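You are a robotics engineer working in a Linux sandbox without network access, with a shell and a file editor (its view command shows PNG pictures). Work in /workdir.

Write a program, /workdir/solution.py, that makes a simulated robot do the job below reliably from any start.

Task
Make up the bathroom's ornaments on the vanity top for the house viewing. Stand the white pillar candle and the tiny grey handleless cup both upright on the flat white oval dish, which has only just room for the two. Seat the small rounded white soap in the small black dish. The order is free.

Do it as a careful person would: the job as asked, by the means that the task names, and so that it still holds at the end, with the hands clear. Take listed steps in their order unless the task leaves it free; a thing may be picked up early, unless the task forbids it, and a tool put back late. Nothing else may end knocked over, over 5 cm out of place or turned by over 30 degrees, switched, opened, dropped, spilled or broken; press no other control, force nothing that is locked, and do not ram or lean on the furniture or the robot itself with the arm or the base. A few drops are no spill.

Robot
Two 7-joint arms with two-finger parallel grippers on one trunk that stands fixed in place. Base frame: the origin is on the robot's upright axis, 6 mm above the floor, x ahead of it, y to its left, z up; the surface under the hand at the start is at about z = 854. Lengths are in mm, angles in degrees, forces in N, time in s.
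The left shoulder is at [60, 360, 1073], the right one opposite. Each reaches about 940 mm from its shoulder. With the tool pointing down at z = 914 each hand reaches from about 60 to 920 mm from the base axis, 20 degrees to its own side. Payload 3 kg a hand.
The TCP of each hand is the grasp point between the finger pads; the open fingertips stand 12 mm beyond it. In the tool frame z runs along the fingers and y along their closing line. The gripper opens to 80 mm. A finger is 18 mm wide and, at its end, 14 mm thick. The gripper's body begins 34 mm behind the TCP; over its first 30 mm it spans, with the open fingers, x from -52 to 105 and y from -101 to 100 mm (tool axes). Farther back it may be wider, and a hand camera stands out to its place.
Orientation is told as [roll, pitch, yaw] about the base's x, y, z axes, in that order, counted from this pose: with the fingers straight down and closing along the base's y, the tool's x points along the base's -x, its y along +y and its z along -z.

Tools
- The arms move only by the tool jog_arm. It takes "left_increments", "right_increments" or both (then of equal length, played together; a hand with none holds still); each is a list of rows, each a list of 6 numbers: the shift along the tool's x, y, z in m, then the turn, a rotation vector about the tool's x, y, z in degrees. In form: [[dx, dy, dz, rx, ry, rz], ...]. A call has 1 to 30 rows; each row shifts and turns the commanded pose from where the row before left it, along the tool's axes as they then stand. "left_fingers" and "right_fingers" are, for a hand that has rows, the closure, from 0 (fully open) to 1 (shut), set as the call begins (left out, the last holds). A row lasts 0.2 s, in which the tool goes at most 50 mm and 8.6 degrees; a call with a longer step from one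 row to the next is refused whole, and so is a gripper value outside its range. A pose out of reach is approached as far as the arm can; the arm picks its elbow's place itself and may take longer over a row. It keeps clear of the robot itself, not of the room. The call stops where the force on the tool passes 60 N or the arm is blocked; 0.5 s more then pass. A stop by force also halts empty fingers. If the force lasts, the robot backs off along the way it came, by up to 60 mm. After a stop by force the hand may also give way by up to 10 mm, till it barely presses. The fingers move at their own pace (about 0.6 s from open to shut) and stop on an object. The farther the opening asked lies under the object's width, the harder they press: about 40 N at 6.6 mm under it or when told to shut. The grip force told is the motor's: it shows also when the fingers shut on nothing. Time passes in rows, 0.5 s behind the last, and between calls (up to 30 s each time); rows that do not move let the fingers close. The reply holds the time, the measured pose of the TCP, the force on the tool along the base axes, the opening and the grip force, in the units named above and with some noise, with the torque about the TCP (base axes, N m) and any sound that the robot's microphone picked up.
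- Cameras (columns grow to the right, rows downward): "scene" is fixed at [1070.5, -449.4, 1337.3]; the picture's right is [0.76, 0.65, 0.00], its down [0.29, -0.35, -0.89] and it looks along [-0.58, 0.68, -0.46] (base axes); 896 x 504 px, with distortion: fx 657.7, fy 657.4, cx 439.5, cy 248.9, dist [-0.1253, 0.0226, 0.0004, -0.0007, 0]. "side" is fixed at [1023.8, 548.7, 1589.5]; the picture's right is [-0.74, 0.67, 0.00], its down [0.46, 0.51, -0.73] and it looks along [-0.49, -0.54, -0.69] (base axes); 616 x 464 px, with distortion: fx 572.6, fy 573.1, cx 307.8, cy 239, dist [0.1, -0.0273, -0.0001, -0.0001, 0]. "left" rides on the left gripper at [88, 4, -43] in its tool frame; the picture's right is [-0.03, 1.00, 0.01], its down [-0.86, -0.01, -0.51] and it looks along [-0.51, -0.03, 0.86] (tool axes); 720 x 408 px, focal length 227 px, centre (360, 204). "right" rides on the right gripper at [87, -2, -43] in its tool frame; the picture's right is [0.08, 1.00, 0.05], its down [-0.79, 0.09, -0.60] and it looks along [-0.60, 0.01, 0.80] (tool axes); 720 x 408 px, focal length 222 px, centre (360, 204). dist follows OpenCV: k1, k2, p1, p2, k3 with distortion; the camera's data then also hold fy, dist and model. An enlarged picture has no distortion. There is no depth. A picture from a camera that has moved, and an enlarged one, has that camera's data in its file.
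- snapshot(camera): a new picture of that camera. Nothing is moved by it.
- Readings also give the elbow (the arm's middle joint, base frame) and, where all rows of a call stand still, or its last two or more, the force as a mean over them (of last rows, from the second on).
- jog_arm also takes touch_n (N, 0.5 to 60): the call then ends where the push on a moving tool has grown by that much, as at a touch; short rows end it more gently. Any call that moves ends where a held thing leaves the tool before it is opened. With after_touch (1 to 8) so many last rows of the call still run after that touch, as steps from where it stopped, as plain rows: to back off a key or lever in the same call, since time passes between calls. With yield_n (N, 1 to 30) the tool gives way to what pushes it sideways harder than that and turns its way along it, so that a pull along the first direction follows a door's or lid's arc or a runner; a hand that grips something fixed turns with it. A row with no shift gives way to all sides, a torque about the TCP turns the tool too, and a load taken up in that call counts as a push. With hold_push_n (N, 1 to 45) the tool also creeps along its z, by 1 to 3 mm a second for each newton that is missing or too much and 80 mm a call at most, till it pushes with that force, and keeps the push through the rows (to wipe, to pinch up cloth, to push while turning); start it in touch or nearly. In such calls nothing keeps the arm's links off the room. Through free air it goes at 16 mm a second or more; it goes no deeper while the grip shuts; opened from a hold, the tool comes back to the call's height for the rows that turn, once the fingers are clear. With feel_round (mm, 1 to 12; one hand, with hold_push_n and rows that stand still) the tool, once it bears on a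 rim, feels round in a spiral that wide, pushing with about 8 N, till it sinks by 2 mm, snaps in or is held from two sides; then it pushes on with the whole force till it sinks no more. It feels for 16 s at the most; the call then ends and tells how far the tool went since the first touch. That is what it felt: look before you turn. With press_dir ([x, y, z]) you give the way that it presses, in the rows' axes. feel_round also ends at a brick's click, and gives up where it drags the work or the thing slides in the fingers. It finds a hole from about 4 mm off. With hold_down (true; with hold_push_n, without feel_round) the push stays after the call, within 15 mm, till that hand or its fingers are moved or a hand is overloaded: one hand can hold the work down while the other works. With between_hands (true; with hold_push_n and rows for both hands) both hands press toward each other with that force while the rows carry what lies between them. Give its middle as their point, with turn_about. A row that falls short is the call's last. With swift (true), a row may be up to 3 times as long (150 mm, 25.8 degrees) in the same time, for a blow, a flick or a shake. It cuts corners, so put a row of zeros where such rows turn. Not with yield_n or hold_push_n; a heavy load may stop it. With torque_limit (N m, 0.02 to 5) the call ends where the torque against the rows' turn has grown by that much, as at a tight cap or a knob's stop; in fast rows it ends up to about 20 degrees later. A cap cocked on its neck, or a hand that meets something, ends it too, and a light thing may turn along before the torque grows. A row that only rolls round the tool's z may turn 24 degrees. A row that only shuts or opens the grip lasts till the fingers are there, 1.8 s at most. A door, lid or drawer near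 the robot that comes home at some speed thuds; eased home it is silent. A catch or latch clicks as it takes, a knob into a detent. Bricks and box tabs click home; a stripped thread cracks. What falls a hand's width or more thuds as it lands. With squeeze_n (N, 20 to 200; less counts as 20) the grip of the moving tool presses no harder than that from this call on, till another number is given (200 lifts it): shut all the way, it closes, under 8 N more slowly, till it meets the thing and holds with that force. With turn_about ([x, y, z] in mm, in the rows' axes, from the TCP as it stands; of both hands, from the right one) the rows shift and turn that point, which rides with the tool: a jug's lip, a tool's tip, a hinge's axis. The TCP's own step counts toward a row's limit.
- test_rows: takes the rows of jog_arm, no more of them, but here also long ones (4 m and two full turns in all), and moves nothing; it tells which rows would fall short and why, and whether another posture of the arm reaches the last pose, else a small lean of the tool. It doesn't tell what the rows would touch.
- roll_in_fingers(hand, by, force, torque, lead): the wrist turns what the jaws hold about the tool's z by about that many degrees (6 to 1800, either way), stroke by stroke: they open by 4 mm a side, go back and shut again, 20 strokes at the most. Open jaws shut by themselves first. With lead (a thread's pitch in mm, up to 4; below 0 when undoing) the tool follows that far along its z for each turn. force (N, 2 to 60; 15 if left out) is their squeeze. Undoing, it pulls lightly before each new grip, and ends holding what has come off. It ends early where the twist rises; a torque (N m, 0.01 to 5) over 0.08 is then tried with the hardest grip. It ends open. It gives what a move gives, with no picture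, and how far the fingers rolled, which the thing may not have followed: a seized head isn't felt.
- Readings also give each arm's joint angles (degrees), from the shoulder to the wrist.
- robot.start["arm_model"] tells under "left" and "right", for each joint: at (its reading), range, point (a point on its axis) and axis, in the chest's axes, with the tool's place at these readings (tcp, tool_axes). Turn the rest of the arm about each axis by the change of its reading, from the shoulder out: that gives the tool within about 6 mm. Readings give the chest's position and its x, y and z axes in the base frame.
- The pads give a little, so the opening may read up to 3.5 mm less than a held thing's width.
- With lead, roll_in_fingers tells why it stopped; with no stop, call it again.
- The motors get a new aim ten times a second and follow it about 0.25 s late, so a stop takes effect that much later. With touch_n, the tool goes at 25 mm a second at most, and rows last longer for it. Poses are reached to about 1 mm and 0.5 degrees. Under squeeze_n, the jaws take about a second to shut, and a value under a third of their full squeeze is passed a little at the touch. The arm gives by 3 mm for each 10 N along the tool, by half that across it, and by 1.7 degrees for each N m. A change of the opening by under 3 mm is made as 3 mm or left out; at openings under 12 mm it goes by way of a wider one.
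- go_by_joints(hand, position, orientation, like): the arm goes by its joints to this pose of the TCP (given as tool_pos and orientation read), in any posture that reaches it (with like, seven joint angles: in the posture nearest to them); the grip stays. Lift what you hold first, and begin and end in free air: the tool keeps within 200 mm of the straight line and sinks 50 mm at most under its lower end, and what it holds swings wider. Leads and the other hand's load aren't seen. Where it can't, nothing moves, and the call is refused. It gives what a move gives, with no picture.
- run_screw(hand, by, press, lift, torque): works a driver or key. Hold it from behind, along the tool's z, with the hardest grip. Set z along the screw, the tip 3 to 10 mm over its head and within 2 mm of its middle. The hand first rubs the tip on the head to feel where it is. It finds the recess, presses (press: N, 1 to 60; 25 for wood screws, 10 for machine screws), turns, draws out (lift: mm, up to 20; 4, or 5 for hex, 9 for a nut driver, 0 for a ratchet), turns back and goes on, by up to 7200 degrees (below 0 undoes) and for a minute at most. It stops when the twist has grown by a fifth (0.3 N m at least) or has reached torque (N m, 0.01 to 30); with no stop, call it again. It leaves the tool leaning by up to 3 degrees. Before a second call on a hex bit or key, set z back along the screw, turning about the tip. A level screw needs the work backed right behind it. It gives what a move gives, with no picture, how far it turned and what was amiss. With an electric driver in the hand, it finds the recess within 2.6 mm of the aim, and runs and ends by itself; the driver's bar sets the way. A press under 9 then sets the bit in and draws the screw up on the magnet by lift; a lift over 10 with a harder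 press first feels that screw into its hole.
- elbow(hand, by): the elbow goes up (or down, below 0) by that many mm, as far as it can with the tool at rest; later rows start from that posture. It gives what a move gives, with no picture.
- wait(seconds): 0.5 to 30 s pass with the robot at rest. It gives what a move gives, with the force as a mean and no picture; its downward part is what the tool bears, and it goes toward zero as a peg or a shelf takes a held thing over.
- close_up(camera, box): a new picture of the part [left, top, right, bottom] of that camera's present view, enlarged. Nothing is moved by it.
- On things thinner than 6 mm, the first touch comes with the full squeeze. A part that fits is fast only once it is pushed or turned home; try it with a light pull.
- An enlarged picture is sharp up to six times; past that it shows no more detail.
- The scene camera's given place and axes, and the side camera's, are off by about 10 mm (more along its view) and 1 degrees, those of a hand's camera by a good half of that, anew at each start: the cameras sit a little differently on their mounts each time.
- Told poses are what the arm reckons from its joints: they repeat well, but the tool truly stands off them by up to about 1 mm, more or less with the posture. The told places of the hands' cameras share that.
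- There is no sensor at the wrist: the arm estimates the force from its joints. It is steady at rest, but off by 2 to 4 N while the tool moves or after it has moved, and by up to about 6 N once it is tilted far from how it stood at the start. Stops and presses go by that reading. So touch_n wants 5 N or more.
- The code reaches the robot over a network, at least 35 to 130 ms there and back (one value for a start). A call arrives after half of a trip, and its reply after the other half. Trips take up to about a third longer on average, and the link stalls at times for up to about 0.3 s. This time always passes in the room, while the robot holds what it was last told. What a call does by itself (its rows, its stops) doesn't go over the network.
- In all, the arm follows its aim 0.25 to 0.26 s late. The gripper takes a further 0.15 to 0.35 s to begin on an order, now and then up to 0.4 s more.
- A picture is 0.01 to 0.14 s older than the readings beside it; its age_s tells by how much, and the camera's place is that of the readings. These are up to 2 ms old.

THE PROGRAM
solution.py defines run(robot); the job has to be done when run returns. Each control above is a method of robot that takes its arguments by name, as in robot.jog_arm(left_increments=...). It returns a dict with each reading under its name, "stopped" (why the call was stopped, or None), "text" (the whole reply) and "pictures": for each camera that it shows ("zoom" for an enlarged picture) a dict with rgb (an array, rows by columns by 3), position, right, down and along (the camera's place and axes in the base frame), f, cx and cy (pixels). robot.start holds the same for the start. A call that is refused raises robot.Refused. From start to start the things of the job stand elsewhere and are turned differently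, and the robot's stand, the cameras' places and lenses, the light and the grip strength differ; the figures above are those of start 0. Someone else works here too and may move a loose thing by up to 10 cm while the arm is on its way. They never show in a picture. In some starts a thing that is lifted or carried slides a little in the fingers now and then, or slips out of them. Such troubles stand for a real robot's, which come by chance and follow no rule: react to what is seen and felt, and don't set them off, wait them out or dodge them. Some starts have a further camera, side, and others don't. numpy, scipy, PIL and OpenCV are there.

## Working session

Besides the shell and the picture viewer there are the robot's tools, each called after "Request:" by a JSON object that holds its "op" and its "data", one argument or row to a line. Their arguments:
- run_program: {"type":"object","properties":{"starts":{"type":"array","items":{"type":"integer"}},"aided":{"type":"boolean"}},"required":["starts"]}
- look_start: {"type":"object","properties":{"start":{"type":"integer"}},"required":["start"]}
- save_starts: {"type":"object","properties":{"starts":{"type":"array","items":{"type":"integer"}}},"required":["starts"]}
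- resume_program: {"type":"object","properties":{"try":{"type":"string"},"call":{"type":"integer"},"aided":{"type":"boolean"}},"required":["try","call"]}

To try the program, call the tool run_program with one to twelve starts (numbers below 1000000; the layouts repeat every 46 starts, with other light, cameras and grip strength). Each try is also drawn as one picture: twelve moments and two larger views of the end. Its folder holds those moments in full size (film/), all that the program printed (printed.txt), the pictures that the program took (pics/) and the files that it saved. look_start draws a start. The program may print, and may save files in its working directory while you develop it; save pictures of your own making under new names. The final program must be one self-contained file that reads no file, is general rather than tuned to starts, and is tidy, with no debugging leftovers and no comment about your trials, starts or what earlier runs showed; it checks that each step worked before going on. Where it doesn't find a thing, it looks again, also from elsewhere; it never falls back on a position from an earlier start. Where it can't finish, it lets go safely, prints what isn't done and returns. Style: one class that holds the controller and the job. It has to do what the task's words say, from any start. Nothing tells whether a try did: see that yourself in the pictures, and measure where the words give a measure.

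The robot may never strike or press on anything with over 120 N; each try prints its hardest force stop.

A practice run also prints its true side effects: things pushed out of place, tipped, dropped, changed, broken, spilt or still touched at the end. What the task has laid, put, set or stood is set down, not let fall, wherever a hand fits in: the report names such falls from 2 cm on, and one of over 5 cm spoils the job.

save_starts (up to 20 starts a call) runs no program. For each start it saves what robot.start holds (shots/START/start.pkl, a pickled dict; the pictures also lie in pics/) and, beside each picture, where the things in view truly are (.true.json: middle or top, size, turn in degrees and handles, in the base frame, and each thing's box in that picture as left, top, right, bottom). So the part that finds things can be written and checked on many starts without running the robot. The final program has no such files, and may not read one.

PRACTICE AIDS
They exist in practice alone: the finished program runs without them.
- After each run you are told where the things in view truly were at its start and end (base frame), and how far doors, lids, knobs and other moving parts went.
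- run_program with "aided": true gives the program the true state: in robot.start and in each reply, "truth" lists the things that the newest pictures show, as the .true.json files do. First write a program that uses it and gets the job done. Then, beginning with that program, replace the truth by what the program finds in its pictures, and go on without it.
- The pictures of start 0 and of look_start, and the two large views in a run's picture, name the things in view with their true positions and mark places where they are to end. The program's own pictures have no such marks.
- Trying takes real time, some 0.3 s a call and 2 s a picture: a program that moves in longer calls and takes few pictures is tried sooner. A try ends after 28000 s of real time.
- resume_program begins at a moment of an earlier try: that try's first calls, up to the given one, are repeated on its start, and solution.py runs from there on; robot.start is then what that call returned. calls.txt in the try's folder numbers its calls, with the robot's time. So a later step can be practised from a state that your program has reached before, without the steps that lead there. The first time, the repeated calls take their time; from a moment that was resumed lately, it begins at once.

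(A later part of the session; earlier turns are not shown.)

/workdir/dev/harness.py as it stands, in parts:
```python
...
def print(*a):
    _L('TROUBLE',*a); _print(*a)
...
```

View /workdir/runs/025_start470/film.png

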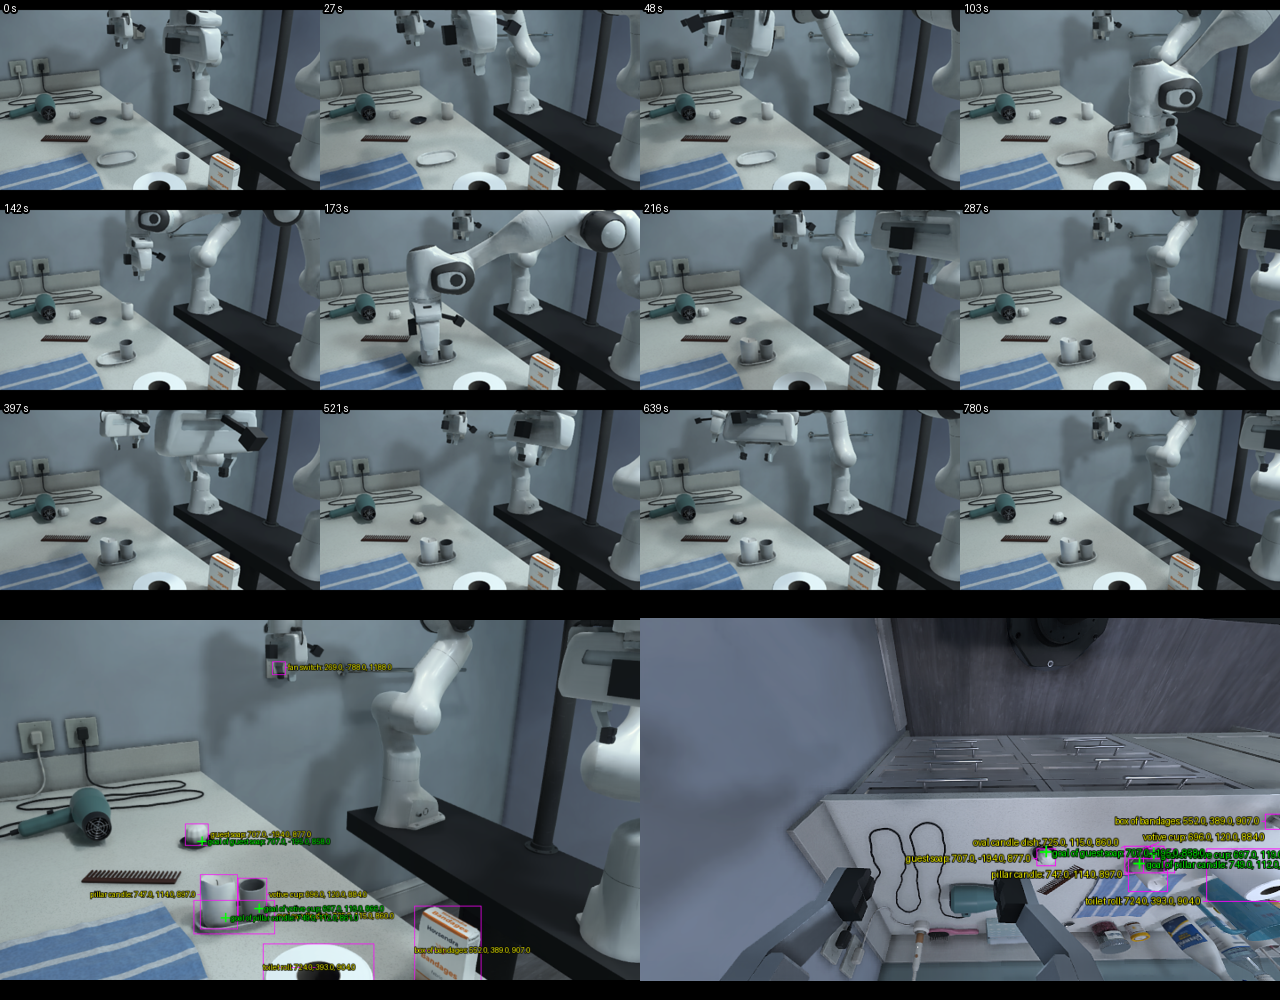

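Request:
{"op": "run_program", "data": {
  "starts": [41,42,43,44,45,474,475,485,486,487]
}}

```text
start 41: the program ran to its end; ended at 376 s after 545 calls; force stops 0; side effects: none; picture: runs/026_start41/film.png
truly, at the start (base frame, mm): pillar candle middle [755.0, -18.0, 900.0], turned -84.0 degrees; oval candle dish middle [628.0, 253.0, 867.0], turned 67.0 degrees; votive cup middle [760.0, 253.0, 887.0], turned 54.0 degrees; guest soap middle [761.0, -242.0, 880.0], turned 147.0 degrees; guest soap dish top [565.0, -145.0, 865.0], turned -62.0 degrees; small soap dish middle [565.0, -145.0, 867.0], turned -62.0 degrees; measuring jug middle [914.0, 376.0, 934.0], turned -104.0 degrees; sponge middle [851.0, 543.0, 878.0]; wide-tooth comb middle [955.0, -174.0, 864.0], turned -107.0 degrees; hair dryer middle [962.0, -405.0, 891.0], turned 91.0 degrees
truly, at the end (base frame, mm): pillar candle middle [619.0, 234.0, 904.0], turned -124.0 degrees; oval candle dish middle [628.0, 253.0, 867.0], turned 67.0 degrees; votive cup middle [639.0, 279.0, 891.0], turned 56.0 degrees; guest soap middle [566.0, -144.0, 884.0], turned 152.0 degrees; guest soap dish top [566.0, -145.0, 865.0], turned -62.0 degrees; fan switch middle [244.0, -796.0, 1195.0], turned to -7.0 degrees (shut -7.0, open 7.0)
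truly, parts that move: fan switch turns from -7 (shut) to 7 (open) degrees: -7 at the start, -7 to -7 on the way, -7 at the end; hair dryer switch slides from 0 (shut) to 18 (open) mm: -0 at the start, -0 to -0 on the way, -0 at the end; top left vanity drawer slides from 0 (shut) to 615 (open) mm: 0 at the start, 0 to 0 on the way, 0 at the end; top right vanity drawer slides from 0 (shut) to 615 (open) mm: 0 at the start, 0 to 0 on the way, 0 at the end; spray bottle trigger turns from 0 (shut) to 20 (open) degrees: -0 at the start, -0 to -0 on the way, -0 at the end; second left vanity drawer slides from 0 (shut) to 615 (open) mm: 0 at the start, 0 to 0 on the way, 0 at the end; second right vanity drawer slides from 0 (shut) to 615 (open) mm: 0 at the start, 0 to 0 on the way, 0 at the end
Looking again: the soap is not where it should be.

start 42: the program ran to its end; ended at 369 s after 545 calls; force stops 0; side effects: none; picture: runs/026_start42/film.png
truly, at the start (base frame, mm): pillar candle middle [557.0, -51.0, 891.0], turned 113.0 degrees; oval candle dish middle [690.0, 254.0, 859.0], turned 37.0 degrees; votive cup middle [599.0, 116.0, 879.0], turned 81.0 degrees; guest soap middle [588.0, -193.0, 872.0], turned -109.0 degrees; guest soap dish top [788.0, -93.0, 857.0], turned -165.0 degrees; lid middle [646.0, 448.0, 983.0], turned 26.0 degrees; lid middle [694.0, 54.0, 997.0], turned 180.0 degrees; medicine bottle middle [646.0, 448.0, 921.0], turned 26.0 degrees; hair spray can middle [694.0, 54.0, 930.0], turned 180.0 degrees; small soap dish middle [788.0, -93.0, 859.0], turned -165.0 degrees; measuring jug middle [939.0, 399.0, 926.0], turned -72.0 degrees
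truly, at the end (base frame, mm): pillar candle middle [671.0, 241.0, 895.0], turned 116.0 degrees; oval candle dish middle [690.0, 254.0, 859.0], turned 37.0 degrees; votive cup middle [712.0, 272.0, 883.0], turned 74.0 degrees; guest soap middle [785.0, -91.0, 876.0], turned -128.0 degrees; guest soap dish top [786.0, -91.0, 857.0], turned -165.0 degrees; lid middle [646.0, 448.0, 983.0], turned 26.0 degrees; medicine bottle middle [646.0, 448.0, 921.0], turned 26.0 degrees
truly, parts that move: hair dryer switch slides from 0 (shut) to 18 (open) mm: -0 at the start, -0 to -0 on the way, -0 at the end; spray bottle trigger turns from 0 (shut) to 20 (open) degrees: -0 at the start, -0 to -0 on the way, -0 at the end; top left vanity drawer slides from 0 (shut) to 615 (open) mm: 0 at the start, 0 to 0 on the way, 0 at the end; second left vanity drawer slides from 0 (shut) to 615 (open) mm: 0 at the start, 0 to 0 on the way, 0 at the end; top right vanity drawer slides from 0 (shut) to 615 (open) mm: 0 at the start, 0 to 0 on the way, 0 at the end; second right vanity drawer slides from 0 (shut) to 615 (open) mm: 0 at the start, 0 to 0 on the way, 0 at the end
Looking again: the soap slipped out of the fingers.

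start 43: the program ran to its end; ended at 312 s after 401 calls; force stops 0; side effects: none; picture: runs/026_start43/film.png
truly, at the start (base frame, mm): pillar candle middle [623.0, 10.0, 894.0], turned -99.0 degrees; oval candle dish middle [684.0, 155.0, 861.0], turned 128.0 degrees; votive cup middle [745.0, -144.0, 882.0], turned -87.0 degrees; guest soap middle [583.0, 303.0, 875.0], turned -50.0 degrees; guest soap dish top [765.0, -51.0, 860.0], turned -126.0 degrees; toilet roll middle [643.0, -288.0, 903.0], turned 140.0 degrees; small soap dish middle [765.0, -51.0, 861.0], turned -126.0 degrees
truly, at the end (base frame, mm): pillar candle middle [669.0, 173.0, 898.0], turned -98.0 degrees; oval candle dish middle [684.0, 155.0, 861.0], turned 128.0 degrees; votive cup middle [702.0, 131.0, 886.0], turned -68.0 degrees; guest soap middle [765.0, -51.0, 879.0], turned -33.0 degrees; guest soap dish top [765.0, -52.0, 860.0], turned -126.0 degrees; fan switch middle [274.0, -752.0, 1189.0], turned to -7.0 degrees (shut -7.0, open 7.0); toilet roll middle [643.0, -288.0, 903.0], turned 140.0 degrees
truly, parts that move: fan switch turns from -7 (shut) to 7 (open) degrees: -7 at the start, -7 to -7 on the way, -7 at the end; hair dryer switch slides from 0 (shut) to 18 (open) mm: -0 at the start, -0 to -0 on the way, -0 at the end; top right vanity drawer slides from 0 (shut) to 615 (open) mm: 0 at the start, 0 to 0 on the way, 0 at the end; top left vanity drawer slides from 0 (shut) to 615 (open) mm: 0 at the start, 0 to 0 on the way, 0 at the end; second left vanity drawer slides from 0 (shut) to 615 (open) mm: 0 at the start, 0 to 0 on the way, 0 at the end; second right vanity drawer slides from 0 (shut) to 615 (open) mm: 0 at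 the start, 0 to 0 on the way, 0 at the end

start 44: the program ran to its end; ended at 411 s after 521 calls; force stops 0; side effects: none; picture: runs/026_start44/film.png
truly, at the start (base frame, mm): pillar candle middle [629.0, -251.0, 890.0], turned 76.0 degrees; oval candle dish middle [736.0, 130.0, 857.0], turned -53.0 degrees; votive cup middle [721.0, -432.0, 878.0], turned -9.0 degrees; guest soap middle [657.0, 367.0, 871.0], turned 105.0 degrees; guest soap dish top [717.0, -28.0, 856.0], turned 12.0 degrees; box of bandages middle [793.0, -207.0, 904.0], turned -176.0 degrees; small soap dish middle [717.0, -28.0, 857.0], turned 12.0 degrees; body lotion pump bottle pump middle [645.0, 555.0, 1050.0], slid to -0.0 (shut 0.0, open 13.0); lid middle [764.0, 490.0, 981.0], turned -70.0 degrees; hair dryer middle [930.0, -460.0, 882.0], turned 86.0 degrees; medicine bottle middle [764.0, 490.0, 920.0], turned -70.0 degrees; body lotion pump bottle middle [647.0, 564.0, 940.0], turned 77.0 degrees; measuring jug middle [886.0, 382.0, 924.0], turned -73.0 degrees
truly, at the end (base frame, mm): pillar candle middle [751.0, 112.0, 894.0], turned 56.0 degrees; oval candle dish middle [737.0, 130.0, 857.0], turned -53.0 degrees; votive cup middle [719.0, 154.0, 882.0], turned 0.0 degrees; guest soap middle [717.0, -28.0, 875.0], turned 105.0 degrees; guest soap dish top [717.0, -28.0, 856.0], turned 12.0 degrees; body lotion pump bottle pump middle [645.0, 555.0, 1050.0], slid to -0.0 (shut 0.0, open 13.0); fan switch middle [178.0, -782.0, 1185.0], turned to -7.0 degrees (shut -7.0, open 7.0); body lotion pump bottle middle [647.0, 564.0, 940.0], turned 77.0 degrees; lid middle [764.0, 490.0, 981.0], turned -70.0 degrees
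truly, parts that move: body lotion pump bottle pump slides from 0 (shut) to 13 (open) mm: -0 at the start, -0 to -0 on the way, -0 at the end; fan switch turns from -7 (shut) to 7 (open) degrees: -7 at the start, -7 to -7 on the way, -7 at the end; hair dryer switch slides from 0 (shut) to 18 (open) mm: -0 at the start, -0 to -0 on the way, -0 at the end; spray bottle trigger turns from 0 (shut) to 20 (open) degrees: -0 at the start, -0 to -0 on the way, -0 at the end; top left vanity drawer slides from 0 (shut) to 615 (open) mm: 0 at the start, 0 to 0 on the way, 0 at the end; second left vanity drawer slides from 0 (shut) to 615 (open) mm: 0 at the start, 0 to 0 on the way, 0 at the end; third left vanity drawer slides from 0 (shut) to 615 (open) mm: 0 at the start, 0 to 0 on the way, 0 at the end; second right vanity drawer slides from 0 (shut) to 615 (open) mm: 0 at the start, 0 to 0 on the way, 0 at the end

start 45: the program ran to its end; ended at 287 s after 398 calls; force stops 0; side effects: none; picture: runs/026_start45/film.png
truly, at the start (base frame, mm): pillar candle middle [664.0, -42.0, 889.0], turned -15.0 degrees; oval candle dish middle [713.0, 336.0, 856.0], turned -88.0 degrees; votive cup middle [621.0, 380.0, 877.0], turned 96.0 degrees; guest soap middle [796.0, 41.0, 869.0], turned 64.0 degrees; guest soap dish top [595.0, 210.0, 854.0], turned 113.0 degrees; cream cleanser flip lid middle [692.0, 592.0, 1061.0], turned to -0.0 degrees (shut 0.0, open 150.0); small soap dish middle [595.0, 210.0, 856.0], turned 113.0 degrees; cream cleanser middle [692.0, 592.0, 953.0], turned 117.0 degrees
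truly, at the end (base frame, mm): pillar candle middle [714.0, 312.0, 893.0], turned -13.0 degrees; oval candle dish middle [713.0, 336.0, 856.0], turned -88.0 degrees; votive cup middle [715.0, 361.0, 881.0], turned 94.0 degrees; guest soap middle [596.0, 210.0, 873.0], turned 63.0 degrees; guest soap dish top [595.0, 210.0, 854.0], turned 113.0 degrees; cream cleanser flip lid middle [692.0, 592.0, 1061.0], turned to -0.0 degrees (shut 0.0, open 150.0); cream cleanser middle [692.0, 592.0, 953.0], turned 117.0 degrees
truly, parts that move: cream cleanser flip lid turns from 0 (shut) to 150 (open) degrees: -0 at the start, -0 to -0 on the way, -0 at the end; hair dryer switch slides from 0 (shut) to 18 (open) mm: -0 at the start, -0 to -0 on the way, -0 at the end; top left vanity drawer slides from 0 (shut) to 615 (open) mm: 0 at the start, 0 to 0 on the way, 0 at the end; second left vanity drawer slides from 0 (shut) to 615 (open) mm: 0 at the start, 0 to 0 on the way, 0 at the end; top right vanity drawer slides from 0 (shut) to 615 (open) mm: 0 at the start, 0 to 0 on the way, 0 at the end

start 474: the program ran to its end; ended at 406 s after 532 calls; force stops 0; side effects: none; picture: runs/026_start474/film.png
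truly, at the start (base frame, mm): pillar candle middle [637.0, -278.0, 891.0], turned -23.0 degrees; oval candle dish middle [754.0, 58.0, 859.0], turned -72.0 degrees; votive cup middle [617.0, -208.0, 879.0], turned -134.0 degrees; guest soap middle [600.0, 389.0, 872.0], turned -81.0 degrees; guest soap dish top [754.0, -182.0, 857.0], turned -130.0 degrees; cream cleanser flip lid middle [629.0, 228.0, 1063.0], turned to -0.0 degrees (shut 0.0, open 150.0); cream cleanser middle [628.0, 228.0, 956.0], turned 108.0 degrees; small soap dish middle [754.0, -182.0, 859.0], turned -130.0 degrees
truly, at the end (base frame, mm): pillar candle middle [747.0, 78.0, 895.0], turned 114.0 degrees; oval candle dish middle [754.0, 58.0, 859.0], turned -72.0 degrees; votive cup middle [763.0, 30.0, 883.0], turned -152.0 degrees; guest soap middle [754.0, -182.0, 876.0], turned -21.0 degrees; guest soap dish top [754.0, -182.0, 857.0], turned -130.0 degrees; cream cleanser flip lid middle [629.0, 228.0, 1063.0], turned to -0.0 degrees (shut 0.0, open 150.0); fan switch middle [179.0, -809.0, 1186.0], turned to -7.0 degrees (shut -7.0, open 7.0); cream cleanser middle [628.0, 228.0, 956.0], turned 108.0 degrees; lid middle [740.0, 559.0, 982.0], turned 119.0 degrees
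truly, parts that move: cream cleanser flip lid turns from 0 (shut) to 150 (open) degrees: -0 at the start, -0 to -0 on the way, -0 at the end; fan switch turns from -7 (shut) to 7 (open) degrees: -7 at the start, -7 to -7 on the way, -7 at the end; hair dryer switch slides from 0 (shut) to 18 (open) mm: -0 at the start, -0 to -0 on the way, -0 at the end; spray bottle trigger turns from 0 (shut) to 20 (open) degrees: -0 at the start, -0 to -0 on the way, -0 at the end; top left vanity drawer slides from 0 (shut) to 615 (open) mm: 0 at the start, 0 to 0 on the way, 0 at the end; top right vanity drawer slides from 0 (shut) to 615 (open) mm: 0 at the start, 0 to 0 on the way, 0 at the end; second left vanity drawer slides from 0 (shut) to 615 (open) mm: 0 at the start, 0 to 0 on the way, 0 at the end; right vanity cupboard door turns from 0 (shut) to 94 (open) degrees: 0 at the start, 0 to 0 on the way, 0 at the end
Looking again: the candle is not where it should be.

start 475: the program ran to its end; ended at 589 s after 853 calls; force stops 0; side effects: none; picture: runs/026_start475/film.png
truly, at the start (base frame, mm): pillar candle middle [706.0, 5.0, 890.0], turned 102.0 degrees; oval candle dish middle [647.0, 152.0, 858.0], turned 145.0 degrees; votive cup middle [599.0, 422.0, 878.0], turned 18.0 degrees; guest soap middle [752.0, -290.0, 871.0], turned -111.0 degrees; guest soap dish top [831.0, 130.0, 856.0], turned -12.0 degrees; toilet roll middle [767.0, 374.0, 901.0], turned -85.0 degrees; lid middle [652.0, 606.0, 996.0], turned -23.0 degrees; hair spray can middle [652.0, 606.0, 929.0], turned -23.0 degrees; small soap dish middle [831.0, 130.0, 858.0], turned -12.0 degrees
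truly, at the end (base frame, mm): pillar candle middle [665.0, 140.0, 894.0], turned 102.0 degrees; oval candle dish middle [647.0, 152.0, 858.0], turned 145.0 degrees; votive cup middle [622.0, 170.0, 882.0], turned 19.0 degrees; guest soap middle [838.0, 133.0, 875.0], turned -69.0 degrees; guest soap dish top [840.0, 135.0, 856.0], turned -12.0 degrees; fan switch middle [364.0, -772.0, 1185.0], turned to -7.0 degrees (shut -7.0, open 7.0); lid middle [652.0, 606.0, 996.0], turned -23.0 degrees; hair spray can middle [652.0, 606.0, 929.0], turned -23.0 degrees
truly, parts that move: fan switch turns from -7 (shut) to 7 (open) degrees: -7 at the start, -7 to -7 on the way, -7 at the end; hair dryer switch slides from 0 (shut) to 18 (open) mm: -0 at the start, -0 to -0 on the way, -0 at the end; spray bottle trigger turns from 0 (shut) to 20 (open) degrees: -0 at the start, -0 to -0 on the way, -0 at the end; top left vanity drawer slides from 0 (shut) to 615 (open) mm: 0 at the start, 0 to 0 on the way, 0 at the end; second left vanity drawer slides from 0 (shut) to 615 (open) mm: 0 at the start, 0 to 0 on the way, 0 at the end; top right vanity drawer slides from 0 (shut) to 615 (open) mm: 0 at the start, 0 to 0 on the way, 0 at the end; second right vanity drawer slides from 0 (shut) to 615 (open) mm: 0 at the start, 0 to 0 on the way, 0 at the end; third left vanity drawer slides from 0 (shut) to 615 (open) mm: 0 at the start, 0 to 0 on the way, 0 at the end
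Looking again: the cup is not where it should be.
Looking again: the soap slipped out of the fingers.

start 485: the program ran to its end; ended at 378 s after 527 calls; force stops 0; side effects: none; picture: runs/026_start485/film.png
truly, at the start (base frame, mm): pillar candle middle [527.0, -278.0, 906.0], turned 151.0 degrees; oval candle dish middle [589.0, 91.0, 874.0], turned -122.0 degrees; votive cup middle [648.0, 185.0, 894.0], turned -11.0 degrees; guest soap middle [670.0, -359.0, 887.0], turned 92.0 degrees; guest soap dish top [617.0, -121.0, 872.0], turned -118.0 degrees; small soap dish middle [617.0, -121.0, 874.0], turned -118.0 degrees; toilet roll middle [602.0, 392.0, 915.0], turned -13.0 degrees
truly, at the end (base frame, mm): pillar candle middle [602.0, 110.0, 910.0], turned 150.0 degrees; oval candle dish middle [589.0, 91.0, 874.0], turned -122.0 degrees; votive cup middle [573.0, 66.0, 898.0], turned -13.0 degrees; guest soap middle [618.0, -120.0, 891.0], turned 95.0 degrees; guest soap dish top [617.0, -121.0, 872.0], turned -118.0 degrees; toilet roll middle [602.0, 392.0, 915.0], turned -13.0 degrees; fan switch middle [169.0, -777.0, 1201.0], turned to -7.0 degrees (shut -7.0, open 7.0)
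truly, parts that move: fan switch turns from -7 (shut) to 7 (open) degrees: -7 at the start, -7 to -7 on the way, -7 at the end; spray bottle trigger turns from 0 (shut) to 20 (open) degrees: -0 at the start, -0 to -0 on the way, -0 at the end; hair dryer switch slides from 0 (shut) to 18 (open) mm: -0 at the start, -0 to -0 on the way, -0 at the end; top right vanity drawer slides from 0 (shut) to 615 (open) mm: 0 at the start, 0 to 0 on the way, 0 at the end; top left vanity drawer slides from 0 (shut) to 615 (open) mm: 0 at the start, 0 to 0 on the way, 0 at the end; second left vanity drawer slides from 0 (shut) to 615 (open) mm: 0 at the start, 0 to 0 on the way, 0 at the end; third left vanity drawer slides from 0 (shut) to 615 (open) mm: 0 at the start, 0 to 0 on the way, 0 at the end; second right vanity drawer slides from 0 (shut) to 615 (open) mm: 0 at the start, 0 to 0 on the way, 0 at the end
Looking again: the cup is not where it should be.

start 486: the program ran to its end; ended at 389 s after 532 calls; force stops 0; side effects: none; picture: runs/026_start486/film.png
truly, at the start (base frame, mm): pillar candle middle [595.0, 227.0, 901.0], turned -93.0 degrees; oval candle dish middle [695.0, 369.0, 869.0], turned -39.0 degrees; votive cup middle [562.0, 559.0, 889.0], turned 82.0 degrees; guest soap middle [837.0, -84.0, 882.0], turned -125.0 degrees; guest soap dish top [673.0, 66.0, 867.0], turned -134.0 degrees; toilet roll middle [672.0, 656.0, 912.0], turned 106.0 degrees; lid middle [793.0, 197.0, 1007.0], turned 73.0 degrees; small soap dish middle [673.0, 66.0, 869.0], turned -134.0 degrees; hair spray can middle [793.0, 197.0, 940.0], turned 73.0 degrees
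truly, at the end (base frame, mm): pillar candle middle [712.0, 356.0, 905.0], turned -94.0 degrees; oval candle dish middle [695.0, 369.0, 869.0], turned -39.0 degrees; votive cup middle [674.0, 389.0, 893.0], turned 82.0 degrees; guest soap middle [673.0, 66.0, 886.0], turned -127.0 degrees; guest soap dish top [673.0, 65.0, 867.0], turned -134.0 degrees; fan switch middle [384.0, -678.0, 1196.0], turned to -7.0 degrees (shut -7.0, open 7.0); toilet roll middle [672.0, 656.0, 912.0], turned 106.0 degrees
truly, parts that move: fan switch turns from -7 (shut) to 7 (open) degrees: -7 at the start, -7 to -7 on the way, -7 at the end; hair dryer switch slides from 0 (shut) to 18 (open) mm: -0 at the start, -0 to -0 on the way, -0 at the end; top left vanity drawer slides from 0 (shut) to 615 (open) mm: 0 at the start, 0 to 0 on the way, 0 at the end; spray bottle trigger turns from 0 (shut) to 20 (open) degrees: -0 at the start, -0 to -0 on the way, -0 at the end; second left vanity drawer slides from 0 (shut) to 615 (open) mm: 0 at the start, 0 to 0 on the way, 0 at the end; top right vanity drawer slides from 0 (shut) to 615 (open) mm: 0 at the start, 0 to 0 on the way, 0 at the end; second right vanity drawer slides from 0 (shut) to 615 (open) mm: 0 at the start, 0 to 0 on the way, 0 at the end
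Looking again: the soap is not where it should be.

start 487: the program ran to its end; ended at 293 s after 394 calls; force stops 0; side effects: none; picture: runs/026_start487/film.png
truly, at the start (base frame, mm): pillar candle middle [553.0, -135.0, 898.0], turned 80.0 degrees; oval candle dish middle [592.0, 37.0, 865.0], turned 24.0 degrees; votive cup middle [557.0, -258.0, 885.0], turned -112.0 degrees; guest soap middle [707.0, -38.0, 878.0], turned -153.0 degrees; guest soap dish top [760.0, 101.0, 863.0], turned 89.0 degrees; lid middle [713.0, -384.0, 1112.0], turned 5.0 degrees; toilet cleaner bottle middle [713.0, -384.0, 991.0], turned 5.0 degrees; toilet roll middle [694.0, 273.0, 907.0], turned 153.0 degrees; small soap dish middle [760.0, 101.0, 865.0], turned 89.0 degrees; wide-tooth comb middle [835.0, -243.0, 862.0], turned -76.0 degrees
truly, at the end (base frame, mm): pillar candle middle [612.0, 45.0, 902.0], turned 77.0 degrees; oval candle dish middle [592.0, 37.0, 865.0], turned 24.0 degrees; votive cup middle [565.0, 25.0, 889.0], turned -119.0 degrees; guest soap middle [759.0, 102.0, 882.0], turned -117.0 degrees; guest soap dish top [760.0, 100.0, 863.0], turned 89.0 degrees; lid middle [713.0, -384.0, 1112.0], turned 5.0 degrees; fan switch middle [145.0, -791.0, 1192.0], turned to -7.0 degrees (shut -7.0, open 7.0); toilet cleaner bottle middle [713.0, -384.0, 991.0], turned 5.0 degrees
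truly, parts that move: hair dryer switch slides from 0 (shut) to 18 (open) mm: -0 at the start, -0 to -0 on the way, -0 at the end; spray bottle trigger turns from 0 (shut) to 20 (open) degrees: -0 at the start, -0 to -0 on the way, -0 at the end; top left vanity drawer slides from 0 (shut) to 615 (open) mm: 0 at the start, 0 to 0 on the way, 0 at the end; second left vanity drawer slides from 0 (shut) to 615 (open) mm: 0 at the start, 0 to 0 on the way, 0 at the end; third left vanity drawer slides from 0 (shut) to 615 (open) mm: 0 at the start, 0 to 0 on the way, 0 at the end; top right vanity drawer slides from 0 (shut) to 615 (open) mm: 0 at the start, 0 to 0 on the way, 0 at the end; fan switch turns from -7 (shut) to 7 (open) degrees: -7 at the start, -7 to -7 on the way, -7 at the end
```

```bash
cd /workdir && cmp solution.py dev/sol.py && echo same-as-build && ls runs | grep ^026 | tr '\n' ' '; ls runs/026_start41; cat dev/endview.py; cat runs/026_start*/printed.txt; python3 - <<'E'
import numpy as np
# start: candle, oval dish, its turn, cup, soap, black dish top (end), black dish (start)
D={41:((619,234,904),(628,253,867),67,(639,279,891),(566,-144,884),(566,-145,865),(565,-145)),
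42:((671,241,895),(690,254,859),37,(712,272,883),(785,-91,876),(786,-91,857),(788,-93)),
43:((669,173,898),(684,155,861),128,(702,131,886),(765,-51,879),(765,-52,860),(765,-51)),
44:((751,112,894),(737,130,857),-53,(719,154,882),(717,-28,875),(717,-28,856),(717,-28)),
45:((714,312,893),(713,336,856),-88,(715,361,881),(596,210,873),(595,210,854),(595,210)),
474:((747,78,895),(754,58,859),-72,(763,30,883),(754,-182,876),(754,-182,857),(754,-182)),
475:((665,140,894),(647,152,858),145,(622,170,882),(838,133,875),(840,135,856),(831,130)),
485:((602,110,910),(589,91,874),-122,(573,66,898),(618,-120,891),(617,-121,872),(617,-121)),
486:((712,356,905),(695,369,869),-39,(674,389,893),(673,66,886),(673,65,867),(673,66)),
487:((612,45,902),(592,37,865),24,(565,25,889),(759,102,882),(760,100,863),(760,101))}
for s,(c,o,t,u,p,b,b0) in D.items():
    a=np.radians(t);R=np.array([[np.cos(a),np.sin(a),0],[-np.sin(a),np.cos(a),0],[0,0,1]])
    print(s,'candle',(R@np.subtract(c,o)).round(),'cup',(R@np.subtract(u,o)).round(),'soap',np.subtract(p,b),'black dish moved',round(np.hypot(*np.subtract(b[:2],b0))))
E
```

```text
same-as-build
026_start41 026_start42 026_start43 026_start44 026_start45 026_start474 026_start475 026_start485 026_start486 026_start487 calls.txt
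film
film.png
pics
printed.txt
solution.py
"""Crops of the last survey's pictures round given points: endview.py OUT run x y z [run x y z ...]"""
import sys,glob,json,os,cv2,numpy as np
a=sys.argv[2:]; tiles=[]
for i in range(0,len(a),4):
    p=np.array(a[i+1:i+4],float); c=[]
    for f in sorted(glob.glob(f'/workdir/runs/{a[i]}/pics/*_zoom.json'),key=lambda f:int(os.path.basename(f).split('_')[0]))[-108:]:
        m=json.load(open(f)); d=p-m['position']; r=np.array([m['right'],m['down'],m['along']])@d
        u,v=m['cx']+m['f']*r[0]/r[2],m['cy']+m['f']*r[1]/r[2]; k=m['f']*62/r[2]
        if r[2]>0 and k*.8<u<720-k*.8 and k*.7<v<408-k*.7: c.append((-r[2]/np.linalg.norm(d),f,u,v,k))
    for _,f,u,v,k in sorted(c)[:int(os.environ.get('N',1))]:
        tiles.append(cv2.resize(cv2.getRectSubPix(cv2.imread(f[:-4]+'png'),(int(2.3*k),int(2*k)),(u,v)),(230,200))); cv2.putText(tiles[-1],a[i][9:],(4,18),0,.6,(0,0,255),2)
tiles+=[0*tiles[0]]*(-len(tiles)%5)
cv2.imwrite(sys.argv[1],np.vstack([np.hstack(tiles[i:i+5]) for i in range(0,len(tiles),5)]))
Looking again: the soap is not where it should be.
Looking again: the soap slipped out of the fingers.
Looking again: the candle is not where it should be.
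Looking again: the cup is not where it should be.
Looking again: the soap slipped out of the fingers.
Looking again: the cup is not where it should be.
Looking again: the soap is not where it should be.
41 candle [-21.   1.  37.] cup [28.  0. 24.] soap [ 0  1 19] black dish moved 1
42 candle [-23.   1.  36.] cup [28.  1. 24.] soap [-1  0 19] black dish moved 3
43 candle [23.  1. 37.] cup [-30.   1.  25.] soap [ 0  1 19] black dish moved 1
44 candle [23.  0. 37.] cup [-30.   0.  25.] soap [ 0  0 19] black dish moved 0
45 candle [24.  0. 37.] cup [-25.   3.  25.] soap [ 1  0 19] black dish moved 0
474 candle [-21.  -0.  36.] cup [29. -0. 24.] soap [ 0  0 19] black dish moved 0
475 candle [-22.  -0.  36.] cup [31. -0. 24.] soap [-2 -2 19] black dish moved 10
485 candle [-23.   1.  36.] cup [30. -0. 24.] soap [ 1  1 19] black dish moved 0
486 candle [21.  1. 36.] cup [-29.   2.  24.] soap [ 0  1 19] black dish moved 1
487 candle [22. -1. 37.] cup [-30.   0.  24.] soap [-1  2 19] black dish moved 1
```

```bash
cd /workdir/dev && N=1 python3 endview.py /tmp/e.png \
026_start41 628 253 895 026_start42 690 254 887 026_start43 684 155 889 026_start44 737 130 885 026_start45 713 336 884 \
026_start474 754 58 887 026_start475 647 152 886 026_start485 589 91 902 026_start486 695 369 897 026_start487 592 37 893 \
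026_start41 566 -145 880 026_start42 786 -91 872 026_start43 765 -52 875 026_start44 717 -28 871 026_start45 595 210 869 \
026_start474 754 -182 872 026_start475 840 135 871 026_start485 617 -121 887 026_start486 673 65 882 026_start487 760 100 878 && cmp ../solution.py ../runs/026_start41/solution.py && echo "solution.py is the one that was run"
```

```text
solution.py is the one that was run
```

View /tmp/e.png

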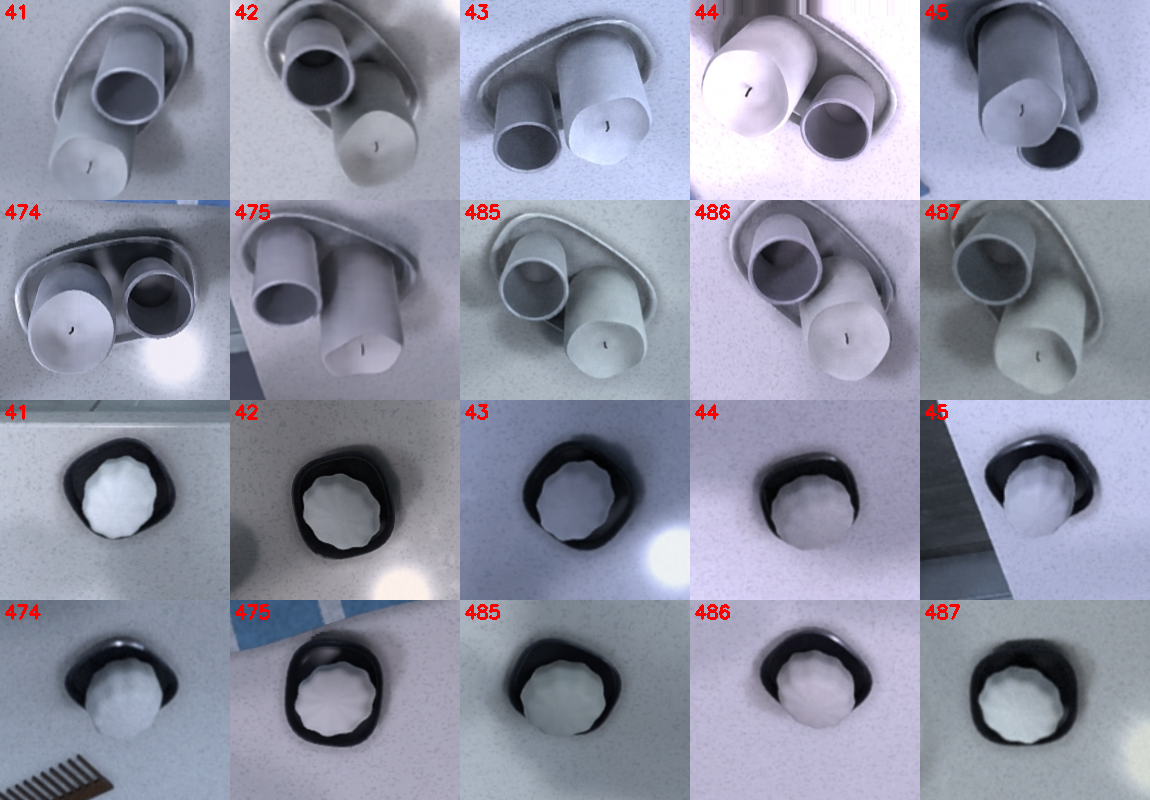

